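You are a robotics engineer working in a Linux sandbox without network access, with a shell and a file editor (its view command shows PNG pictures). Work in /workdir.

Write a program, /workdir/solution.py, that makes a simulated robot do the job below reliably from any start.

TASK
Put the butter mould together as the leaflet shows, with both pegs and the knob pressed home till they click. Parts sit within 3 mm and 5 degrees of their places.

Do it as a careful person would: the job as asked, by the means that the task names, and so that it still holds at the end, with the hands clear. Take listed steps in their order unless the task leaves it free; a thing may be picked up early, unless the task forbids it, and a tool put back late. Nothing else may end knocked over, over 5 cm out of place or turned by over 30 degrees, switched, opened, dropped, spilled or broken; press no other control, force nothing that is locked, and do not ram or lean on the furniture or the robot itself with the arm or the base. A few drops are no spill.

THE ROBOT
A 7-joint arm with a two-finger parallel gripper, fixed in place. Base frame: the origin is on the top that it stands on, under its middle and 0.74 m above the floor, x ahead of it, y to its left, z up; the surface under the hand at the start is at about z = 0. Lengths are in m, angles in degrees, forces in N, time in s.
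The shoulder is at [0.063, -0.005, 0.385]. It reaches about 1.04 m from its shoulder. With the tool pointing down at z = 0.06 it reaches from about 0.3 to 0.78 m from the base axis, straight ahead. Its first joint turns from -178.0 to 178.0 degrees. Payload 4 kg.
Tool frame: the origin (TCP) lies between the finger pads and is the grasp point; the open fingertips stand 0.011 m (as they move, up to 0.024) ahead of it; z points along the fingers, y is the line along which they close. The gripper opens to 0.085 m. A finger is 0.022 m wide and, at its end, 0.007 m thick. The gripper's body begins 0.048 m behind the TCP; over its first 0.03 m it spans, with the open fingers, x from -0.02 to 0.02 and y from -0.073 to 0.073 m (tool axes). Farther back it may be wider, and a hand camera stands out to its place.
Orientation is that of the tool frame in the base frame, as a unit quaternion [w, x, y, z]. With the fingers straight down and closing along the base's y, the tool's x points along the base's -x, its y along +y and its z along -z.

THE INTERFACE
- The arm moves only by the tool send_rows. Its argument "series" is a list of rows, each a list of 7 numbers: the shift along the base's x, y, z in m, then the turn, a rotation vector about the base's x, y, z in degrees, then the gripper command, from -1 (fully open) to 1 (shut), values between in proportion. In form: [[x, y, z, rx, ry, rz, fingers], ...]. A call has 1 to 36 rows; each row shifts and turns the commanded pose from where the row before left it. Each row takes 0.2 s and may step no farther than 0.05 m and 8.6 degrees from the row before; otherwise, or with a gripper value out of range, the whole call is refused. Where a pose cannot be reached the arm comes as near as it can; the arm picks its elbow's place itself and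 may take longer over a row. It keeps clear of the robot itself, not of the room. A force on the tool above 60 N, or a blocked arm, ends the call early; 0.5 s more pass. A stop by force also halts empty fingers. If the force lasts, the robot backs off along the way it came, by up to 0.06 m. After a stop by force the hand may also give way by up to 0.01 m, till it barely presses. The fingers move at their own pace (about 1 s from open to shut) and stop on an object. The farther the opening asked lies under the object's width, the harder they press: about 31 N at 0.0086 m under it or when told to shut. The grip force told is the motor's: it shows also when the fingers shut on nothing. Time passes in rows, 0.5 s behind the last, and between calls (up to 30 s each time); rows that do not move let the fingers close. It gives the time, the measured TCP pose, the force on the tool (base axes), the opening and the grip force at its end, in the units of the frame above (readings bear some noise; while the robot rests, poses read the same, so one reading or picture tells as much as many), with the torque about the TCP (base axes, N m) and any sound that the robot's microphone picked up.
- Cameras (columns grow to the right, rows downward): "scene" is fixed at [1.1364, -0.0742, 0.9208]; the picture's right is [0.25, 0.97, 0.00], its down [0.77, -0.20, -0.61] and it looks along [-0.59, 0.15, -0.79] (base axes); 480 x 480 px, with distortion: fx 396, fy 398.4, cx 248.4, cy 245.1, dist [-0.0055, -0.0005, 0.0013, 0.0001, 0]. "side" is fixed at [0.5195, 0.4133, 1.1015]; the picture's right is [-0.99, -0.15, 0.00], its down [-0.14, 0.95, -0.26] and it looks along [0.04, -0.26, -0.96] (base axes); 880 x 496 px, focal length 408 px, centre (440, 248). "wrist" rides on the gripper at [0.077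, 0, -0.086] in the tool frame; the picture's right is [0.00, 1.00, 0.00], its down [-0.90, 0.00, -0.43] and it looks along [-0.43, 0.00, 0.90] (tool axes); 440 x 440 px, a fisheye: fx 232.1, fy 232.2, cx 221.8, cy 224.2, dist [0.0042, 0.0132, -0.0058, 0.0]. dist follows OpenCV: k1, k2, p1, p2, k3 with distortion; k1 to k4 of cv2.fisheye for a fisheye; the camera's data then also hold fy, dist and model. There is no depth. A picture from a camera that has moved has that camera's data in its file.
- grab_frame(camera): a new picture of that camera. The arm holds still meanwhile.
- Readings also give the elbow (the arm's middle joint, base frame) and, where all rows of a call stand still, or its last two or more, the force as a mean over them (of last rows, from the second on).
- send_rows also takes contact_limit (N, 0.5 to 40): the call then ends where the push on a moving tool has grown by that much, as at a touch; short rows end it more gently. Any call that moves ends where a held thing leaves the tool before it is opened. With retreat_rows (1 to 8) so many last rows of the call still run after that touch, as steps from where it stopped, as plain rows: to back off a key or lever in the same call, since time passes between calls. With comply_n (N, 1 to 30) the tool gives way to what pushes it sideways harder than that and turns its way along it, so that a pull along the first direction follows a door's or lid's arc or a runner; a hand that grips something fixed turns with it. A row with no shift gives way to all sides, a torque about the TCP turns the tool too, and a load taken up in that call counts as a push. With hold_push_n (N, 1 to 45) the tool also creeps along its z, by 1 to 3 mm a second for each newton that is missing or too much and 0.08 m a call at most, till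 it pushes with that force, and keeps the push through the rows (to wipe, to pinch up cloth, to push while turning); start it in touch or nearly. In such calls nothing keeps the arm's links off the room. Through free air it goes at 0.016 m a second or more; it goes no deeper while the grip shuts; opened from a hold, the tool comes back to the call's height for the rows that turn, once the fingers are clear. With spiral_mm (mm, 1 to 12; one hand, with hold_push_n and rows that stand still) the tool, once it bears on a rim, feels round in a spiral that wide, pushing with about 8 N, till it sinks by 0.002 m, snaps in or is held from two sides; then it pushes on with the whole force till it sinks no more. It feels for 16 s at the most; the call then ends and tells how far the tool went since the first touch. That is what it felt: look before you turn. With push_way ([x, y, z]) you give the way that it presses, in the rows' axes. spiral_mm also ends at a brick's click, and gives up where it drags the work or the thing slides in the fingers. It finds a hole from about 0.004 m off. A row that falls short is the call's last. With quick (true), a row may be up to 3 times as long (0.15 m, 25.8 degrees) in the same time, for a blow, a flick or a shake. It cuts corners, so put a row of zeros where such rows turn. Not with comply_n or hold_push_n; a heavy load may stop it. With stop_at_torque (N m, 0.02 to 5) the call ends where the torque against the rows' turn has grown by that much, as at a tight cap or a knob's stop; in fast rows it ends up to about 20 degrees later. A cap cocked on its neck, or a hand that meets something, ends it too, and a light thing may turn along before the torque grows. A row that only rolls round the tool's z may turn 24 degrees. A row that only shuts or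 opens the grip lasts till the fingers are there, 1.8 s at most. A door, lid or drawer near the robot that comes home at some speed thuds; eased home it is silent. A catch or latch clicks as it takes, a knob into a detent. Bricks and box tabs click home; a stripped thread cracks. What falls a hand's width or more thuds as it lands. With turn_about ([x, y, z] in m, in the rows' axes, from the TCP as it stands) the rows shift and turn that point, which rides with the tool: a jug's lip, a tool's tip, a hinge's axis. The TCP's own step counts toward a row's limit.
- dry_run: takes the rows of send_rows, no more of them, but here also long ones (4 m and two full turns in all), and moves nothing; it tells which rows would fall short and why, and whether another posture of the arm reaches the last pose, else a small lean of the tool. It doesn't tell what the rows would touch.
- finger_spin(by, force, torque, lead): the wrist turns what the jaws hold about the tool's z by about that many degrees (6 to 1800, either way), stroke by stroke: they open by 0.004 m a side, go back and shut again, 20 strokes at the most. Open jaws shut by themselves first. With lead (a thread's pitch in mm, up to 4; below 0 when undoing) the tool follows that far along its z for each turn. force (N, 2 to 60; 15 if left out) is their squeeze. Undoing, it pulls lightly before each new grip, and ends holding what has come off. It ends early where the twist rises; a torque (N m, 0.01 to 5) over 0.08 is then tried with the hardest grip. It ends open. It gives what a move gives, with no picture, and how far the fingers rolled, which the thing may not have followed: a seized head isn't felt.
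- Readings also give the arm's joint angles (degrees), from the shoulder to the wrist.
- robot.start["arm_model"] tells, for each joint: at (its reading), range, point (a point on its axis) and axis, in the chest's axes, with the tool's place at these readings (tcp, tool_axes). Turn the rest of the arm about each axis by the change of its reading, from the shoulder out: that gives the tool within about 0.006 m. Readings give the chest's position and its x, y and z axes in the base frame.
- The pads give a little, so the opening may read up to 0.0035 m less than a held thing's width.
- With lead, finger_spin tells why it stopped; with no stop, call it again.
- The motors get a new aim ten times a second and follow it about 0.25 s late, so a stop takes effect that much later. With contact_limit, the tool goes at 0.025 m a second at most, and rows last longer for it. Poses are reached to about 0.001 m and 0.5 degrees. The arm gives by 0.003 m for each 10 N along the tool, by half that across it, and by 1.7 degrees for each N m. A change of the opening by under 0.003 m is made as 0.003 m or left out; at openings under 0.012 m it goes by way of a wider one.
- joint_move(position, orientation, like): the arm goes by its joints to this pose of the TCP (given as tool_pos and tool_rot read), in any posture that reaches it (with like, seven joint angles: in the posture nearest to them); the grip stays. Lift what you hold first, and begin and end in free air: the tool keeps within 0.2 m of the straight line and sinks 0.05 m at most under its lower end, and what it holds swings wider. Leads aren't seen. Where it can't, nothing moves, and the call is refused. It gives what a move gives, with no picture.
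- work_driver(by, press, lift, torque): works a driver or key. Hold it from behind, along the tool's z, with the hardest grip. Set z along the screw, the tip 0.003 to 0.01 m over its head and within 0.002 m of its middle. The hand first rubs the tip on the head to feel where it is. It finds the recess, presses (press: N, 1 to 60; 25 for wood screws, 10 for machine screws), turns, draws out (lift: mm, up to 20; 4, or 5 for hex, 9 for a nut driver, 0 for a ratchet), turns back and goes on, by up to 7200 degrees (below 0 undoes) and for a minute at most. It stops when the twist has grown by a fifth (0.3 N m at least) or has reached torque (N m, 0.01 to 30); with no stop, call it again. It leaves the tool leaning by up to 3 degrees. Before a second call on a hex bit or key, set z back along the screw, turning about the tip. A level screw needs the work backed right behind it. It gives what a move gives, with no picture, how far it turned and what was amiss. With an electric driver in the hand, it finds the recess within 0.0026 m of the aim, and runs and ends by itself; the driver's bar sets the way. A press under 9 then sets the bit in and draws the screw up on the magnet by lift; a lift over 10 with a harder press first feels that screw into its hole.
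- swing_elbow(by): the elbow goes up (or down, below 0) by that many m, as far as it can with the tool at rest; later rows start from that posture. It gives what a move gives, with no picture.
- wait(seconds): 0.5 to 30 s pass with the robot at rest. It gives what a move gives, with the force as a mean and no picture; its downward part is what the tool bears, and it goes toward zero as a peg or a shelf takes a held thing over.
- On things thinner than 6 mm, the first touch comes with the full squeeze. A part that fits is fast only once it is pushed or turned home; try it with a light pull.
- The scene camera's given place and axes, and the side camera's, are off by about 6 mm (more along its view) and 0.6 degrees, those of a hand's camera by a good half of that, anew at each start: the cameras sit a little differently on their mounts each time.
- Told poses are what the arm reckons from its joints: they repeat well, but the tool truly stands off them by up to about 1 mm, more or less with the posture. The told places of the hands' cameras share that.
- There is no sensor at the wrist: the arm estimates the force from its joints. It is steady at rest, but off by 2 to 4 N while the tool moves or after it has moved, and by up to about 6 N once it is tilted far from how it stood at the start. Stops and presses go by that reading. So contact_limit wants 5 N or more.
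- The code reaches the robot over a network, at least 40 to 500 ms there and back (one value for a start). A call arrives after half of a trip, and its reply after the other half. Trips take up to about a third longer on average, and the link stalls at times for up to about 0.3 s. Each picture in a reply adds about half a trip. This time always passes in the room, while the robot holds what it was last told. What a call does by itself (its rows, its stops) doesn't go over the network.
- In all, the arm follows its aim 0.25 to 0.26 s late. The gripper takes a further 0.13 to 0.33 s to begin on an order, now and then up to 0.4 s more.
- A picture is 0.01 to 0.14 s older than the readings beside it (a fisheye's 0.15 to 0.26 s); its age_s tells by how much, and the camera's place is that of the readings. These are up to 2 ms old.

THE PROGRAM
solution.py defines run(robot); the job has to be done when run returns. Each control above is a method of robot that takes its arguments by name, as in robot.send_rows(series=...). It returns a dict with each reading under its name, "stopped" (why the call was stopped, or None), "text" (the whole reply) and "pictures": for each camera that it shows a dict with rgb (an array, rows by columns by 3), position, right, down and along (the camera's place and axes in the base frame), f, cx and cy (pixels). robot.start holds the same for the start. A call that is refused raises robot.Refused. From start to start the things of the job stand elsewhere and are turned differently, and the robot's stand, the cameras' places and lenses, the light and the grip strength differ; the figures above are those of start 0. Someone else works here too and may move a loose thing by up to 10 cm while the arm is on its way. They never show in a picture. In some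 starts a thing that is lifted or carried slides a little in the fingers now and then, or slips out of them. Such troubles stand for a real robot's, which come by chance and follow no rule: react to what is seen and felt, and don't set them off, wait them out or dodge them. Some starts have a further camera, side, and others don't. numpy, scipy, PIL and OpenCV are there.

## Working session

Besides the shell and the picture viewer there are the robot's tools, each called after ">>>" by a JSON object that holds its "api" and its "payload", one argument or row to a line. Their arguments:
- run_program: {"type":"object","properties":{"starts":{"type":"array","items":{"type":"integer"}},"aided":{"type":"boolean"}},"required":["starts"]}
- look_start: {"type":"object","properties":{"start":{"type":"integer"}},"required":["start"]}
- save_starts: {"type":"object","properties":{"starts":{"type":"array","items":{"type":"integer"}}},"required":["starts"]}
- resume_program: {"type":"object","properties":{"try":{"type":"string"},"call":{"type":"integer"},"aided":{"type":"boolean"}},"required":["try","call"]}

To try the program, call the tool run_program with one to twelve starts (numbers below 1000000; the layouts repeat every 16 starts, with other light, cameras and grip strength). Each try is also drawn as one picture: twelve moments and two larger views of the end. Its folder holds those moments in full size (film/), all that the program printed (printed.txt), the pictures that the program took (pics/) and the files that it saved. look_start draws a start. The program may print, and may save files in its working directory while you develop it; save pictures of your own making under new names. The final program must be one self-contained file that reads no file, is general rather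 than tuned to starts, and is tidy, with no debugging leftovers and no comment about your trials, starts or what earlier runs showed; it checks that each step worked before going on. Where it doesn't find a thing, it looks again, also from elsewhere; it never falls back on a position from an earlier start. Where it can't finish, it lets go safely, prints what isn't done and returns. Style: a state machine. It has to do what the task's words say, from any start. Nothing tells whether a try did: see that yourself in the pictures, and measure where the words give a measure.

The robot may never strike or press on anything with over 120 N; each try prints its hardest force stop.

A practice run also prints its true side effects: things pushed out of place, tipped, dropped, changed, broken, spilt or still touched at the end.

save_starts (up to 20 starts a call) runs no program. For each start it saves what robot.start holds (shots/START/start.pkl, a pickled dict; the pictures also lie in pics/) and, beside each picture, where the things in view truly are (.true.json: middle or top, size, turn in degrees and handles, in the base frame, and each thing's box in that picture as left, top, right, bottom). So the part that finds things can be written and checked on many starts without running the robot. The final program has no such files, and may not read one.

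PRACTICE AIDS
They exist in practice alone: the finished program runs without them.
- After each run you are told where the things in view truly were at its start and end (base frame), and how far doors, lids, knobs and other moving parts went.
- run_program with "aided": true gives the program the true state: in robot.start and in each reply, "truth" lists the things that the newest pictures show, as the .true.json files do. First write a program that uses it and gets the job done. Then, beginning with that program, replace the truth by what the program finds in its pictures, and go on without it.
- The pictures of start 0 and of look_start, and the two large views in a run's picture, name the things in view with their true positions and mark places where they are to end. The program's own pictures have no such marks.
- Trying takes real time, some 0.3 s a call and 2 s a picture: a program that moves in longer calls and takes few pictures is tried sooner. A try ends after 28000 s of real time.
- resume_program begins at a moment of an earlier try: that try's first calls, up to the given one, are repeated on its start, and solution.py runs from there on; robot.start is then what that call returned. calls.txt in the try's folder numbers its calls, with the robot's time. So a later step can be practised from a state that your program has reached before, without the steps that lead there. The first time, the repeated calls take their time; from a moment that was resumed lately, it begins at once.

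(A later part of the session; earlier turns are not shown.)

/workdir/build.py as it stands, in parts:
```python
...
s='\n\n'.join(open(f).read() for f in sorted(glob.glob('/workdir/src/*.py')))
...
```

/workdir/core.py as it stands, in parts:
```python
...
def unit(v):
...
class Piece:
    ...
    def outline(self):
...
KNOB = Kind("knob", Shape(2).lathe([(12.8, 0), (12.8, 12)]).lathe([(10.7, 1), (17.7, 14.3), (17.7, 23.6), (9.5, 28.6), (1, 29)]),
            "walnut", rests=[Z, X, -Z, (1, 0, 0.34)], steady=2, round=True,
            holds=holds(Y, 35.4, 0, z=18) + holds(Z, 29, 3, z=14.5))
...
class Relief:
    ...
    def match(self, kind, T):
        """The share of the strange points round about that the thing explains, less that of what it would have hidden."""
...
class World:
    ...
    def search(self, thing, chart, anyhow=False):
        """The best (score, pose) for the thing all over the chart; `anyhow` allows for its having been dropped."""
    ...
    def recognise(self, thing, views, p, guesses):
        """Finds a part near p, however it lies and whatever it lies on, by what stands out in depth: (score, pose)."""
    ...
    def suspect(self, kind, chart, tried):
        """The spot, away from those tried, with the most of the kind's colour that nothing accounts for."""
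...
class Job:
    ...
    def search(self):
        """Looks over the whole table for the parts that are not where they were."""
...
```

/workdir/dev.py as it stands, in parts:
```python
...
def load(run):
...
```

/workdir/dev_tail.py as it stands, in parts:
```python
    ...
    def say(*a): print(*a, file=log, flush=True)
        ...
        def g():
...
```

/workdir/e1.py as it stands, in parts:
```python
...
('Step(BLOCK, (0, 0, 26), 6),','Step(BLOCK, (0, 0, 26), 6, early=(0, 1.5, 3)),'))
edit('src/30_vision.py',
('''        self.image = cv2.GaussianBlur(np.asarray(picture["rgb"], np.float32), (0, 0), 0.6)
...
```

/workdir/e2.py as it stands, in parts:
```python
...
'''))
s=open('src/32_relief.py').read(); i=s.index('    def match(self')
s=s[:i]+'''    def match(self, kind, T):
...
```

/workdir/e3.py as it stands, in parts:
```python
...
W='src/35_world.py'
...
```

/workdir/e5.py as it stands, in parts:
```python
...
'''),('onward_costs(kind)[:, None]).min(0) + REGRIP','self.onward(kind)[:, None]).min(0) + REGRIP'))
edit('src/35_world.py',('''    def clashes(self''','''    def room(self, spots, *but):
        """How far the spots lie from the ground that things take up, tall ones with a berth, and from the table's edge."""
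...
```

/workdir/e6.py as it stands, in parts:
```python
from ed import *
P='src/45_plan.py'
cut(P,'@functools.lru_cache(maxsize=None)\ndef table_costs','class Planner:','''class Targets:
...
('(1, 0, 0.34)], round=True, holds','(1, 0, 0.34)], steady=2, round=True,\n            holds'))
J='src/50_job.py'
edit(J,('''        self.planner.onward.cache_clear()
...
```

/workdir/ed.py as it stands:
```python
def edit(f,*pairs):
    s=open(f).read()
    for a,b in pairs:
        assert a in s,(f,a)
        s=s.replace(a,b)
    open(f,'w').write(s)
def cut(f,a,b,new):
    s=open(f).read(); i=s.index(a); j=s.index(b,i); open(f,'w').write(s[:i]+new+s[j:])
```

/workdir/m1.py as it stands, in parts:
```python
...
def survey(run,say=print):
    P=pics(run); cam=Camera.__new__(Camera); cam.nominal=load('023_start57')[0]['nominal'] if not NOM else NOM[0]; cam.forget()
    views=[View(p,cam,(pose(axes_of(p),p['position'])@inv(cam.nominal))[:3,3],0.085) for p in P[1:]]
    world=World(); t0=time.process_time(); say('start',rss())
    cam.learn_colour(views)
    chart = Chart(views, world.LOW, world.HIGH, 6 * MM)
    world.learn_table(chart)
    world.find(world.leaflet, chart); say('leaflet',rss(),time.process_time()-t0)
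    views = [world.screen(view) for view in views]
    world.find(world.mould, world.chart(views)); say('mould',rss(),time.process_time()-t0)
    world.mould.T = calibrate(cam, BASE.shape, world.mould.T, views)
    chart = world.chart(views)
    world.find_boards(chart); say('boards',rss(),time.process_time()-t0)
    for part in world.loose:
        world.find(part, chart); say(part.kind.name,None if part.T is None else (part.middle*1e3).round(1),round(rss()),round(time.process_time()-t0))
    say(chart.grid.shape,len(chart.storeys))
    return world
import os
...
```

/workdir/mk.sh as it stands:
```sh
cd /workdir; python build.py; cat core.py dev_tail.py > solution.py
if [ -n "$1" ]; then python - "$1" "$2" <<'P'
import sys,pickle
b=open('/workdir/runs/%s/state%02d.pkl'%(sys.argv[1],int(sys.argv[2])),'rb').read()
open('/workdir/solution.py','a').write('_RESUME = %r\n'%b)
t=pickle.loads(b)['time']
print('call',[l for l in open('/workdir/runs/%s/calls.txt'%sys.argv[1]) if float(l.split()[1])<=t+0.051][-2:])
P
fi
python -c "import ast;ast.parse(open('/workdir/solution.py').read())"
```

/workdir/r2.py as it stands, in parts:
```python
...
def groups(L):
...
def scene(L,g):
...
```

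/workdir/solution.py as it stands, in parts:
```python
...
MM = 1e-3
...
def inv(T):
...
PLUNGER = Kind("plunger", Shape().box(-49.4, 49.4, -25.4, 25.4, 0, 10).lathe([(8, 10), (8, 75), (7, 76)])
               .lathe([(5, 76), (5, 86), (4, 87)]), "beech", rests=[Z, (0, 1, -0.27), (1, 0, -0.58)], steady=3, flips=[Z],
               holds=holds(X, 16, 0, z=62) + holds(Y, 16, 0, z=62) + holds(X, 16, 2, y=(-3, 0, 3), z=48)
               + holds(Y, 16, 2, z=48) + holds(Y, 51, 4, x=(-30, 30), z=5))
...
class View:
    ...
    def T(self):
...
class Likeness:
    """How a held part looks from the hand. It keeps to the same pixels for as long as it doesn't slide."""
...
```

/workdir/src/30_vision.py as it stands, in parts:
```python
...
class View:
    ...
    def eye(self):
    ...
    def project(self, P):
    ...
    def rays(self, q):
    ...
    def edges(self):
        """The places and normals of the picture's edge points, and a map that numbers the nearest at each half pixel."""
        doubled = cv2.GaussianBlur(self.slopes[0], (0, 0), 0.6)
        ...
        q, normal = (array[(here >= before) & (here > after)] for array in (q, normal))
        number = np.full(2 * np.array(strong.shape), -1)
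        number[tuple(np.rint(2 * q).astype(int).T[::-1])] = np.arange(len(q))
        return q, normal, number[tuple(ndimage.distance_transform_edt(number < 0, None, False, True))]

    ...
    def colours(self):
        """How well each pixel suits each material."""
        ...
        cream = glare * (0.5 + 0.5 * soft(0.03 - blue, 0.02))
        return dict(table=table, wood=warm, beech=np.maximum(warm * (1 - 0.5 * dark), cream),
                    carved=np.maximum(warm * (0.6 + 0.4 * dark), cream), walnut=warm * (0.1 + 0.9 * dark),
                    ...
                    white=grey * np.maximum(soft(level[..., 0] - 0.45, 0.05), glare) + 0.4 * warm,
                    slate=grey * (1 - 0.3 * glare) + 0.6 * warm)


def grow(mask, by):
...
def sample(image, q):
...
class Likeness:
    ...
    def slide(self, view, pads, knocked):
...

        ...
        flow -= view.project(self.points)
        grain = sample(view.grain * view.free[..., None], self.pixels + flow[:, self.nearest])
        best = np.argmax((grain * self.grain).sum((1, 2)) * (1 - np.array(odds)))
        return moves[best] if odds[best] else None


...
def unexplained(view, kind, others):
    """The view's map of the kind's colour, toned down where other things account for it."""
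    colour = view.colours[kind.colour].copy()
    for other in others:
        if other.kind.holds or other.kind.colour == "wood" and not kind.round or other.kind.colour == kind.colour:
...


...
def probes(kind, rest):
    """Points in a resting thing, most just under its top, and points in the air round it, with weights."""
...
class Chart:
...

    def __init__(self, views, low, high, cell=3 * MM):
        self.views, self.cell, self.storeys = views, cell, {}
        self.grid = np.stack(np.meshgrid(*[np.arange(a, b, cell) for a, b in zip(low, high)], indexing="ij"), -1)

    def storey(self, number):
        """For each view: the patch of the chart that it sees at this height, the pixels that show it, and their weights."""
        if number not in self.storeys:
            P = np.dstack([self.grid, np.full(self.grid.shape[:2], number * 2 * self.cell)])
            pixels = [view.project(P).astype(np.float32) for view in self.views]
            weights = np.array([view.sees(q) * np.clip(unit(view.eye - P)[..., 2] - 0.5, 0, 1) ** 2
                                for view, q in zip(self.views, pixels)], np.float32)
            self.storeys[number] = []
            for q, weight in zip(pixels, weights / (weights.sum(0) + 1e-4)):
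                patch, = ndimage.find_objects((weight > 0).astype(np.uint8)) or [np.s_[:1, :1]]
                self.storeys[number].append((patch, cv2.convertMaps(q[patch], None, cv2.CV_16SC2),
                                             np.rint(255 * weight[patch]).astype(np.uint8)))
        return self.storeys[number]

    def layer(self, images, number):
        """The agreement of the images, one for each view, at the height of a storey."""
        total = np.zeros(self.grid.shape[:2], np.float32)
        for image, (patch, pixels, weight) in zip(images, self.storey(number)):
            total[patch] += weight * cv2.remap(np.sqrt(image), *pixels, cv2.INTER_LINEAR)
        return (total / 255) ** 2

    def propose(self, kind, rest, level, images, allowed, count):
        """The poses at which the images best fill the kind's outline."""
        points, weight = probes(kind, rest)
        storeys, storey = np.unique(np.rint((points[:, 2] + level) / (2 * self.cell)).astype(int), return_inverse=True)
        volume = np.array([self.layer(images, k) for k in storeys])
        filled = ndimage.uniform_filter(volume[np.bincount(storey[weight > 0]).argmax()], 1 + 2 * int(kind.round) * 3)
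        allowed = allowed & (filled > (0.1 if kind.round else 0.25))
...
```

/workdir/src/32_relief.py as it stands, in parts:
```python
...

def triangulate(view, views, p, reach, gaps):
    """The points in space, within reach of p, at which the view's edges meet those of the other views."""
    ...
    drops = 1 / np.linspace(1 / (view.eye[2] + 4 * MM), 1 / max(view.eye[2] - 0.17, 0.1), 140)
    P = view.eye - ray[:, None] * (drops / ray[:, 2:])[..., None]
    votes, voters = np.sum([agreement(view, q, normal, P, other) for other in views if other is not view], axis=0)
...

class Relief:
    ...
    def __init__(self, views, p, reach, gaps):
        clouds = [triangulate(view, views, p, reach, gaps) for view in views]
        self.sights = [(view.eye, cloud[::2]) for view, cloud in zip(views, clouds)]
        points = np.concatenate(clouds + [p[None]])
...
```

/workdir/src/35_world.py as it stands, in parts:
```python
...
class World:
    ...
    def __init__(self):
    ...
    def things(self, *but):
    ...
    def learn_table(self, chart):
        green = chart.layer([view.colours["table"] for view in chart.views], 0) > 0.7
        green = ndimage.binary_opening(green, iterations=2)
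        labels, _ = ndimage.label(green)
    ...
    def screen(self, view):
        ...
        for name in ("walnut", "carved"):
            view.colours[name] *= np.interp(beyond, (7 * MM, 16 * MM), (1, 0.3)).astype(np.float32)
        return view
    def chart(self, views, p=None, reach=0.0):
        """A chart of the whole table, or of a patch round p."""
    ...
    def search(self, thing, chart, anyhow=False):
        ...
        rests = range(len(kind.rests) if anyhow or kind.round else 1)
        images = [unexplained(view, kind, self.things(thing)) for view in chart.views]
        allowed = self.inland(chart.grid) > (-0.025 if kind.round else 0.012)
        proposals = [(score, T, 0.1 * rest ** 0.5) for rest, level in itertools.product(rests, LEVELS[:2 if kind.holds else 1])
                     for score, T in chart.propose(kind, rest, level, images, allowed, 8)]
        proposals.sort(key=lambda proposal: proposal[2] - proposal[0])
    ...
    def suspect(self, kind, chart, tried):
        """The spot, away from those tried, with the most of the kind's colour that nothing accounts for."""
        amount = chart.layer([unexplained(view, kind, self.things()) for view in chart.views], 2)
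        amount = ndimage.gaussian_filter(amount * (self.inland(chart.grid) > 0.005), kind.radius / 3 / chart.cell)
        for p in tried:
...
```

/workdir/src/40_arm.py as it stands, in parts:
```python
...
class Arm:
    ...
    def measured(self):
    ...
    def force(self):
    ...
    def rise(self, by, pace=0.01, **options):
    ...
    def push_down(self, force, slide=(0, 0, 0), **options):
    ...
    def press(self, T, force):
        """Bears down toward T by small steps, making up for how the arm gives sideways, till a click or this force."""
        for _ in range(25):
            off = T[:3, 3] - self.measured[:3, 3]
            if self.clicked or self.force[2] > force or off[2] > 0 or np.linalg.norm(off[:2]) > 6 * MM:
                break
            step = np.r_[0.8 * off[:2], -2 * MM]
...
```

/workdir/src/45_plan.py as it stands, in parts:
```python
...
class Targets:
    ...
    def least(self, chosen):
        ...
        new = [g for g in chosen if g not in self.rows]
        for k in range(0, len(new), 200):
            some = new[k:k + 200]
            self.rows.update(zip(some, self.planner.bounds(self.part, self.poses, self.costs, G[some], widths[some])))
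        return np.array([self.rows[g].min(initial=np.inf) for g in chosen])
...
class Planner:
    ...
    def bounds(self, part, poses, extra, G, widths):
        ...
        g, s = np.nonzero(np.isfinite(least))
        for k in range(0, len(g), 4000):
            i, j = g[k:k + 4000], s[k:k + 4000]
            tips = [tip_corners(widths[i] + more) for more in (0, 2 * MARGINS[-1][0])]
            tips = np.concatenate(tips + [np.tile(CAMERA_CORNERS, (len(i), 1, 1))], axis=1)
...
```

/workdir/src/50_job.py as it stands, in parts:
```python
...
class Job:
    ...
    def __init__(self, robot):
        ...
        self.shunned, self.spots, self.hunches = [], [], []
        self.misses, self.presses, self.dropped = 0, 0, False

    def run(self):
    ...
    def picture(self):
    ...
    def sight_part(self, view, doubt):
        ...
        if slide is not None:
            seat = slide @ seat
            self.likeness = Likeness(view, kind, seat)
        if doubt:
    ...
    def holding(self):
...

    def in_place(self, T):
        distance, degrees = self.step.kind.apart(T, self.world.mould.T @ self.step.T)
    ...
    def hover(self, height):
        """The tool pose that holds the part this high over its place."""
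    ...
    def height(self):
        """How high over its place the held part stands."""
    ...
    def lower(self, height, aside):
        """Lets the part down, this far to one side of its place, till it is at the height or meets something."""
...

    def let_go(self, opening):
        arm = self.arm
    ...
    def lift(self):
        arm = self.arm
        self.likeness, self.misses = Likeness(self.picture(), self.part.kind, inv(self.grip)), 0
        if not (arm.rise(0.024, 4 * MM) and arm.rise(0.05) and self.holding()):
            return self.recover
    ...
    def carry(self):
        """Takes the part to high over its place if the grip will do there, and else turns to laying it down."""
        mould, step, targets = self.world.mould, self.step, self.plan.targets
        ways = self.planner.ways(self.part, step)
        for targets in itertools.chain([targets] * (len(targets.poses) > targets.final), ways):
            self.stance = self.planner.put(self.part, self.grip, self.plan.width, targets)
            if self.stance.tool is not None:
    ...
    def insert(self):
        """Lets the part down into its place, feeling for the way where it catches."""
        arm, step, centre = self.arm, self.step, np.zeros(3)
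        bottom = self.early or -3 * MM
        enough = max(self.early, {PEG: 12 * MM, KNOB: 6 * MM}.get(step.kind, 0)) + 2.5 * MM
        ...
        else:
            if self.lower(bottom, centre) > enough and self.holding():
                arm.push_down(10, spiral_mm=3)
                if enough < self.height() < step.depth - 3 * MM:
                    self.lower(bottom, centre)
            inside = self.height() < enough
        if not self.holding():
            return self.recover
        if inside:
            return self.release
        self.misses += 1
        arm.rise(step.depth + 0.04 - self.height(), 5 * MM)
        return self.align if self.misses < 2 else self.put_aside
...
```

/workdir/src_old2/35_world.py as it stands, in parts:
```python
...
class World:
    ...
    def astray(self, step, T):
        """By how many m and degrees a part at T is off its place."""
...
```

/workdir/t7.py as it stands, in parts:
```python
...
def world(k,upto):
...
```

View /workdir/v/ov.jpg

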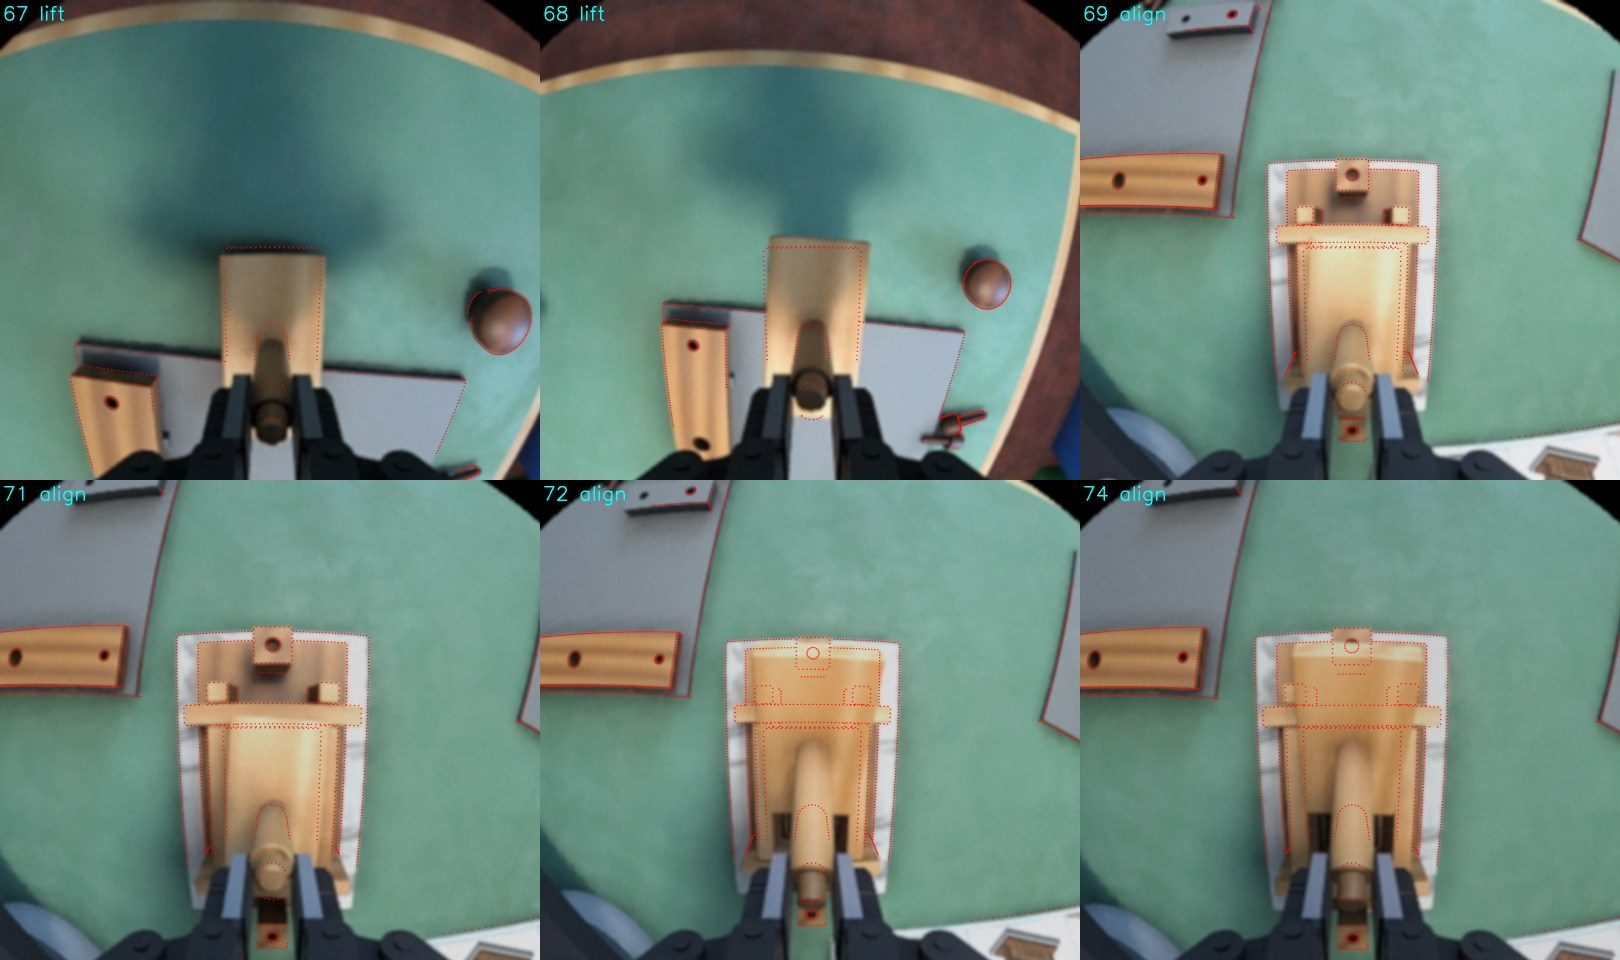

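```bash
cd /workdir; cat > st.py <<'E'
import glob,re,collections,sys
C=collections.Counter(); S=collections.Counter()
for f in sorted(sum((glob.glob('runs/%s*/log.txt'%p) for p in sys.argv[1:]),[])):
    L=open(f).read().split('\n'); slid=[]
    for i,l in enumerate(L):
        if l.startswith('lift'): slid=[]
        if 'SLID' in l: slid.append(re.sub(r' +',' ',l.split('SLID')[1]))
        if l.startswith('insert '):
            kind=re.match(r'insert (.*) t\d',l)[1]; j=i+1; seq=[]
            while j<len(L) and L[j].startswith('  '):
                if 'lowered' in L[j]: seq.append(L[j].split(':')[1].strip())
                if 'spiral' in L[j]: seq.append('SP'+re.sub(r' +',' ',re.search(r'off (\[.*?\])',L[j])[1]))
                j+=1
            ok=len(seq)==(2 if kind=='peg' else 1) and L[j].startswith('release')
            C[kind,bool(slid),ok]+=1
            if not ok or slid: print(f[5:-8],kind,slid,' '.join(seq)[:110],'->',L[j].split()[0])
for k in sorted(C): print(k,C[k])
E
python st.py 022 023 024 027 | cut -c1-220
```

```text
022_start45 long side [' [ 0.1 -0. 6. 0. -0. -0.1] TRUE-est [-0.2 0.5 -0.5] tilt 0/0.1 yaw 135.0/-44.5'] -0.0 -> release
022_start45 short end [' [ 0.1 -0.1 15.5 0. 0. -0.2] TRUE-est [-0.5 0.8 -1.8] tilt 0/0.0 yaw 141.0/-38.7'] 1.2 -> release
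022_start48 yoke [' [ 0. 0.1 8.8 -0. 0.1 0. ] TRUE-est [-0.1 0.4 -0.6] tilt 0/179.9 yaw 135.0/135.0'] 1.2 -> release
022_start48 peg [] 28.0 27.8 27.7 27.9 20.2 11.4 -> release
022_start51 yoke [' [ 0.2 0.1 2.4 0. 0.2 -0. ] TRUE-est [ 0.2 1.1 -1. ] tilt 0/179.9 yaw 129.0/129.3'] 4.4 -> release
022_start51 peg [' [ 4. -0.2 2.3 0.1 -0. -0.3] TRUE-est [ 0.7 -1.6 4.1] tilt 1/0.3 yaw 98.0/-80.5'] 20.1 12.4 -> release
023_start52 peg [] 19.9 17.0 13.7 -> release
023_start54 short end [' [ 2.2 -0.1 6.2 -0.1 -0. -0.2] TRUE-est [-0.3 -0.4 3.2] tilt 2/0.2 yaw -132.0/-131.7'] -0.2 -> release
023_start54 plunger [] 43.3 SP[ -0.7 -1.2 -42.4] -> release
023_start54 peg [] 28.5 19.4 16.3 -> release
023_start54 peg [] 20.2 16.9 14.6 -> release
023_start55 long side [' [ 0.1 -0. 6. 0. 0. 0.1] TRUE-est [ 0.3 -0.3 -0.7] tilt 0/0.1 yaw 123.0/122.8'] 0.6 -> release
023_start55 plunger [] 42.4 SP[ -0.2 -0.2 -42.1] -> release
023_start55 knob [] 11.9 12.6 12.3 10.9 4.3 -> release
023_start56 long side [' [ 0. -0. 19. -0. -0. -0.1] TRUE-est [-0.7 -1.2 -0.9] tilt 1/0.3 yaw 131.0/-48.9'] 0.5 -> release
023_start56 short end [' [-2.1 -0.1 16.4 0. 0. -0.1] TRUE-est [ 0. -2. 0.7] tilt 0/0.0 yaw 131.0/130.6'] -0.5 -> release
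023_start56 yoke [' [-0.1 -0. 6.9 0. -0.1 -0.1] TRUE-est [ 1. -0.6 0.2] tilt 0/0.2 yaw 133.0/132.9'] 0.4 -> release
023_start56 knob [] 12.4 12.4 12.4 12.7 12.6 12.4 12.3 -> align
023_start56 knob [] 12.0 4.2 -> release
023_start57 peg [] 19.9 17.5 13.4 -> release
023_start58 peg [] 19.3 16.9 14.0 -> release
023_start59 peg [] 27.6 28.0 28.0 27.6 19.6 10.7 -> release
023_start60 peg [] 19.9 17.7 12.7 -> release
024_start101 peg [] 20.1 15.6 13.8 -> release
024_start111 short end [' [ 0.1 -0. 10. -0. -0. 0. ] '] 1.5 -> release
024_start111 yoke [] 31.7 SP[ -1.6 1.7 -28.8] -> release
024_start111 peg [] 19.7 17.5 12.4 -> release
024_start112 peg [] 27.8 27.9 27.8 27.7 19.6 10.8 -> release
024_start113 plunger [] 44.8 SP[ -0.6 0.4 -43.2] -> release
024_start113 peg [] 19.8 17.5 17.5 13.7 -> release
024_start115 carved block [' [ 0.4 -0.1 7.2 0. 0.1 -0.1] '] 1.3 -> release
024_start115 collar [' [ 0. 0. 3.5 -0. -0. 0. ] '] 0.1 -> release
024_start116 long side [' [ 0.1 -0.1 6.9 -0. 0. -0. ] '] 2.4 -> release
027_start119 peg [] 19.6 16.7 13.8 -> release
027_start120 peg [] 20.2 18.0 12.9 -> release
027_start120 peg [] 19.8 17.4 13.3 -> release
027_start122 short end [] 27.1 SP[ -0.5 0.1 -27.5] -> release
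027_start122 short end [] 4.0 SP[ 0.3 0.7 -0.4] 3.6 -> align
027_start122 short end [] 3.1 SP[-1.6 -0.8 -0.6] 2.4 -> release
027_start122 plunger [] 44.3 SP[-0.2 -1.2 -6. ] 37.9 -> align
027_start122 plunger [' [-5.7 0. -0. -0.1 14.8 0. ] '] 0.7 -> release
027_start122 peg [] 19.7 17.0 12.4 -> release
027_start122 peg [] 20.4 16.8 14.2 -> release
027_start122 knob [] 11.4 12.6 12.4 12.5 2.8 -> release
027_start123 peg [] 19.5 17.0 13.7 -> release
027_start124 long side [] 2.6 SP[ 0.6 -0.7 -3.4] -> release
027_start125 peg [] 20.4 16.7 16.6 13.7 -> release
027_start126 plunger [' [-0.6 0.1 18.5 -0.1 -0. 0. ] '] 35.5 SP[-11.7 -17.8 -29.5] 6.5 -> align
027_start126 plunger [' [-0.6 0.1 18.5 -0.1 -0. 0. ] '] 18.1 SP[-10.4 -13.2 -20.3] -> release
027_start126 yoke [' [-0.2 -0. 3.5 0. -0.1 0. ] '] 4.1 -> release
('carved block', False, True) 31
('carved block', True, True) 1
('collar', False, True) 28
('collar', True, True) 1
('knob', False, False) 4
('knob', False, True) 26
('long side', False, False) 1
('long side', False, True) 59
('long side', True, True) 4
('peg', False, False) 19
('peg', False, True) 40
('peg', True, True) 1
('plunger', False, False) 4
('plunger', False, True) 28
('plunger', True, False) 2
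('plunger', True, True) 1
('short end', False, False) 3
('short end', False, True) 58
('short end', True, True) 4
('yoke', False, False) 1
('yoke', False, True) 27
('yoke', True, True) 4
```

```bash
cd /workdir; python - <<'E'
from ed import *
edit('src/40_arm.py',('''        """Bears down toward T by small steps, making up for how the arm gives sideways, till a click or this force."""
        for _ in range(25):
            off = T[:3, 3] - self.measured[:3, 3]
            if self.clicked or self.force[2] > force or off[2] > 0 or np.linalg.norm(off[:2]) > 6 * MM:
''','''        """Bears down toward T by small steps with up to this force, or half of it once there has been a click.

        Each step makes up for how far the arm has given sideways, so that the push stays straight.
        """
        for _ in range(25):
            off = T[:3, 3] - self.measured[:3, 3]
            if self.force[2] > (force / 2 if self.clicked else force) or off[2] > 0 or np.linalg.norm(off[:2]) > 6 * MM:
'''))
edit('src/50_job.py',('''        self.misses, self.presses, self.dropped = 0, 0, False
''','''        self.misses, self.slides, self.presses, self.dropped = 0, 0, 0, False
'''),('''            seat = slide @ seat
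''','''            seat, self.slides = slide @ seat, self.slides + 1
'''),('''        self.likeness, self.misses = Likeness(self.picture(), self.part.kind, inv(self.grip)), 0
''','''        self.likeness, self.misses, self.slides = Likeness(self.picture(), self.part.kind, inv(self.grip)), 0, 0
'''),('''        mould, step, targets = self.world.mould, self.step, self.plan.targets
        ways =''','''        mould, step, targets = self.world.mould, self.step, self.plan.targets
        if self.slides > (0 if self.part.kind is PLUNGER else 2):
            return self.put_aside
        ways ='''),('''        else:
            if self.lower(bottom, centre) > enough and self.holding():
                arm.push_down(10, spiral_mm=3)
                if enough < self.height() < step.depth - 3 * MM:
                    self.lower(bottom, centre)
            inside = self.height() < enough
''','''        else:
            inside = self.slot(bottom, enough)
'''),('''        self.misses += 1
        arm.rise(''','''        self.misses += 2 if self.astray() else 1
        arm.rise('''),('''    def let_go(self, opening):''','''    def slot(self, height, enough):
        """Lowers a square part, and feels round in a spiral if it catches before it is low enough."""
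        if self.lower(height, np.zeros(3)) > enough and self.holding():
            self.arm.push_down(10, spiral_mm=3)
            if enough < self.height() < self.step.depth - 3 * MM and not self.astray():
                self.lower(height, np.zeros(3))
        return self.height() < enough and not self.astray()

    def let_go(self, opening):'''),('''    def in_place(self, T):''','''    def astray(self):
        """Whether the hand has been pushed so far to one side that the part must have turned in the fingers."""
        return np.linalg.norm((self.arm.measured - self.hover(0))[:2, 3]) > 6 * MM

    def in_place(self, T):'''),('''        arm, step, centre = self.arm, self.step, np.zeros(3)
''','''        step, centre = self.step, np.zeros(3)
'''),('''        arm.rise(step.depth + 0.04 - self.height(), 5 * MM)''','''        self.arm.rise(step.depth + 0.04 - self.height(), 5 * MM)'''))
E
sh mk.sh; grep -n "^recover" -B7 -A14 runs/027_start122/log.txt | cut -c1-200 | tail -30; grep -c "" solution.py
```

```text
328-grasp knob t1017.2 pic 124
329-    send 1 {} t1026 z38.4 off [-0.2  0.3  0.3] F [-1.2  0.5  0.8] w35.6  
330-lift knob t1026.2 pic 124
331-    part  [-0.1  0.  -0.1 -0.  -0.  -0. ] 
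332-carry knob t1031.0 pic 126
333-    swing False [  5.  34.   0. 100.   0.  47. 140.] [ 41.3  27.8  -3.6 111.9   2.9  40.3 127.8] the held thing left the tool; the commanded pose is now the measured one w0.0
334-    stance 0.2 tilt 0 early 0
335:recover knob t1034.6 pic 126
336-    send 1 {} t1035 z208.0 off [-1.8  0.8 -0.3] F [ 0.  -0.8  0.5] w0.0  
337-inspect knob t1039.8 pic 126
338-    recog 1.09 spot [348. 277.  20.] 6 views (array([139., 236.,  14.]), 'on mould', array([395., 170.,  14.]), 'up', array([-0.81,  0.  ,  0.59])) []
339-    cpu 9.9
340-inspect knob t1064.1 pic 132
341-    recog 1.59 spot [139. 236.  20.] 6 views (array([144., 237.,  18.]), 'on mould', array([393., 166.,  18.]), 'up', array([-0.89,  0.  ,  0.46])) []
342-    cpu 14.4
343-assess knob t1090.2 pic 138
344-plan_grip knob t1090.2 pic 138
345-    plan 8.3 direct True w35 open 45 tilt 34 tcp [ 7.  0. 36.]
346-    cpu 57.2
347-approach knob t1090.2 pic 138
348-grasp knob t1126.2 pic 139
349-    send 1 {} t1135 z35.0 off [ 0.  -0.4  0.5] F [-1.3  0.8  1.3] w35.6  
2347
```

```bash
cd /workdir; python - <<'E'
from ed import *
cut('src/30_vision.py','''    def __init__(self, views, low, high, cell=3 * MM):''','''        filled = ndimage.uniform_filter(''','''    def __init__(self, views, low, high, cell=3 * MM):
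        self.views, self.cell = views, cell
        lines = [a + cell * np.arange(4 * np.ceil((b - a) / cell / 4)) for a, b in zip(low, high)]
        self.grid = np.stack(np.meshgrid(*lines, indexing="ij"), -1)
        self.coarse = (self.grid[1::4, 1::4] + self.grid[2::4, 2::4]) / 2

    def storeys(self, images):
        """A function that gives the agreement of the images, one for each view, at the height of a storey."""
        pairs = [cv2.merge([np.sqrt(image) * view.clear, view.clear.astype(np.float32)])
                 for view, image in zip(self.views, images)]

        def fine(values):
            return cv2.resize(values.astype(np.float32), None, fx=4, fy=4)

        @functools.lru_cache(maxsize=None)
        def storey(number):
            P = np.dstack([self.coarse, np.full(self.coarse.shape[:2], number * 2 * self.cell)])
            total = sum(fine(np.clip(unit(view.eye - P)[..., [2, 2]] - 0.5, 0, 1) ** 2)
                        * cv2.remap(pair, fine(view.project(P)), None, cv2.INTER_LINEAR)
                        for view, pair in zip(self.views, pairs))
            return (total[..., 0] / (total[..., 1] + 1e-4)) ** 2

        return storey

    def propose(self, kind, rest, level, storeys, allowed, count):
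        """The poses at which the colour in the storeys best fills the kind's outline."""
        points, weight = probes(kind, rest)
        numbers, storey = np.unique(np.rint((points[:, 2] + level) / (2 * self.cell)).astype(int), return_inverse=True)
        volume = np.array([storeys(number) for number in numbers])
''')
edit('src/30_vision.py',('''        number = np.full(2 * np.array(strong.shape), -1)
''','''        number = np.full(2 * np.array(strong.shape), -1, np.int32)
'''),('''        return dict(table=table, wood=warm,''','''        maps = dict(table=table, wood=warm,'''),('''                    slate=grey * (1 - 0.3 * glare) + 0.6 * warm)
''','''                    slate=grey * (1 - 0.3 * glare) + 0.6 * warm)
        return {name: suits.astype(np.float16) for name, suits in maps.items()}
'''),('''    colour = view.colours[kind.colour].copy()
''','''    colour = view.colours[kind.colour].astype(np.float32)
'''),('''        grain = sample(view.grain * view.free[..., None], self.pixels + flow[:, self.nearest])
''','''        grain = sample(view.grain * view.free[..., None], np.float32(self.pixels) + np.float32(flow)[:, self.nearest])
'''))
edit('src/35_world.py',('''        green = chart.layer([view.colours["table"] for view in chart.views], 0) > 0.7
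''','''        green = chart.storeys([view.colours["table"].astype(np.float32) for view in chart.views])(0) > 0.7
'''),('''(1, 0.3)).astype(np.float32)''','''(1, 0.3))'''),('''        images = [unexplained(view, kind, self.things(thing)) for view in chart.views]
''','''        storeys = chart.storeys(unexplained(view, kind, self.things(thing)) for view in chart.views)
'''),('''chart.propose(kind, rest, level, images, allowed, 8)]''','''chart.propose(kind, rest, level, storeys, allowed, 8)]'''),('''        amount = chart.layer([unexplained(view, kind, self.things()) for view in chart.views], 2)
''','''        amount = chart.storeys(unexplained(view, kind, self.things()) for view in chart.views)(2)
'''),('''chart.storeys([view.colours["table"].astype(np.float32) for view in chart.views])(0)''','''chart.storeys(view.colours["table"].astype(np.float32) for view in chart.views)(0)'''))
cut('src/32_relief.py','''def triangulate(view, views, p, reach, gaps):''','''    P = view.eye - ray[:, None]''','''def edges_near(view, p, reach):
    """The view's edge points that may lie within reach of p, with their normals, in batches."""
    q, normal = (array[::2] for array in view.edges[:2])
    ray = view.rays(q)
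    near = np.flatnonzero((np.linalg.norm(np.cross(ray, p - view.eye), axis=1) < reach) & (ray[:, 2] < -0.4))
    return [(q[some], normal[some]) for some in np.array_split(near, 1 + len(near) // 500)]


def triangulate(view, q, normal, views, gaps):
    """The points in space at which these edge points of the view meet the edges of the other views."""
    ray = view.rays(q)
    drops = 1 / np.linspace(1 / (view.eye[2] + 4 * MM), 1 / max(view.eye[2] - 0.17, 0.1), 140)
''')
edit('src/32_relief.py',('''        clouds = [triangulate(view, views, p, reach, gaps) for view in views]
''','''        clouds = [np.concatenate([triangulate(view, *batch, views, gaps) for batch in edges_near(view, p, reach)])
                  for view in views]
'''))
edit('src/45_plan.py',('''        for k in range(0, len(new), 200):
            some = new[k:k + 200]
''','''        for k in range(0, len(new), 50):
            some = new[k:k + 50]
'''),('''        for k in range(0, len(g), 4000):
            i, j = g[k:k + 4000], s[k:k + 4000]
''','''        for k in range(0, len(g), 2000):
            i, j = g[k:k + 2000], s[k:k + 2000]
'''))
edit('m1.py',("    say(chart.grid.shape,len(chart.storeys))\n",""))
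E
sh mk.sh; (python m1.py 023_start53; python m2.py b) > v/b.txt 2>&1 & (python m1.py 023_start63; python m2.py a) > v/a.txt 2>&1; wait; cat v/a.txt v/b.txt
```

```text
start 117.23046875
leaflet 161.26171875 1.2486844629999998
mould 193.703125 2.6849974770000005
boards 195.08984375 7.0769374009999995
yoke [180.5 222.8  20.6] 195 9
long side [ 634.3 -123.5   39.3] 195 11
long side [ 599.8 -164.8   39.9] 195 13
short end [703.3 -40.3  36.2] 195 15
short end [668.8 -81.7  36.1] 195 16
plunger [156.6 467.6  44.4] 195 19
carved block [287.8 238.   17.3] 195 21
knob [239.8 479.3  17.7] 195 23
collar [337.1 355.5  13.3] 195 25
peg [258.3 331.5  16.4] 195 27
peg [218.7 291.3  17.4] 195 29
import (87, 44)
survey kept 1 peak 122 MB 53s
0.817 [404.6   43.05  96.15]
recognise kept 0 peak 117 MB 34s
slide kept 0 peak 108 MB 1s
[[1. 0. 0. 0.]
 [0. 1. 0. 0.]
 [0. 0. 1. 0.]
 [0. 0. 0. 1.]]
start 117.40625
leaflet 165.11328125 1.2571289690000003
mould 217.53515625 2.5109019660000005
boards 218.83984375 7.297974454
yoke [315.4 224.7  21.4] 219 9
long side [ 751.3 -119.6   39. ] 219 11
long side [ 713.6 -157.8   38.8] 219 12
short end [789.8 -81.   35.1] 219 14
short end [827.  -42.9  36.7] 219 15
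plunger [334.5 331.   52.7] 219 17
carved block [422.  243.8  17.8] 219 20
knob [299.4 445.3  13.8] 219 22
collar [524.3 347.2   6. ] 219 24
peg [450.5 416.7   9.3] 219 26
peg [501.6 284.1  31.1] 219 28
import (87, 44)
plan carved block kept 1 peak 14 MB 3s
1.44 (91, 45)
  put_down kept 0 peak 1 MB 2s
plan plunger kept 1 peak 7 MB 2s
1.72 (91, 46)
  put_down kept 0 peak 1 MB 3s
plan peg kept 8 peak 48 MB 32s
30.11 (139, 46)
  put_down kept 0 peak 1 MB 0s
plan peg kept 14 peak 47 MB 44s
30.5 (151, 46)
  put_down kept 0 peak 1 MB 0s
plan collar kept 2 peak 50 MB 19s
3.23 (165, 46)
  put_down kept 0 peak 1 MB 0s
plan knob kept 1 peak 28 MB 6s
0.2 (166, 46)
  put_down kept 0 peak 1 MB 0s
```

```bash
cd /workdir; cat > m3.py <<'E'
from dev import *
import r2
L=load('027_start126'); g=r2.groups(L)[0]; W,part,V,e=r2.scene(L,g)
print(W.recognise(part,V,np.array([-.1,-.7,.9]),[]))
print(W.suspect(KNOB,W.chart(V),[]))
E
python m3.py 2>&1 | tail -5
```

```text
(0.0, None)
[0.38 0.04]
```

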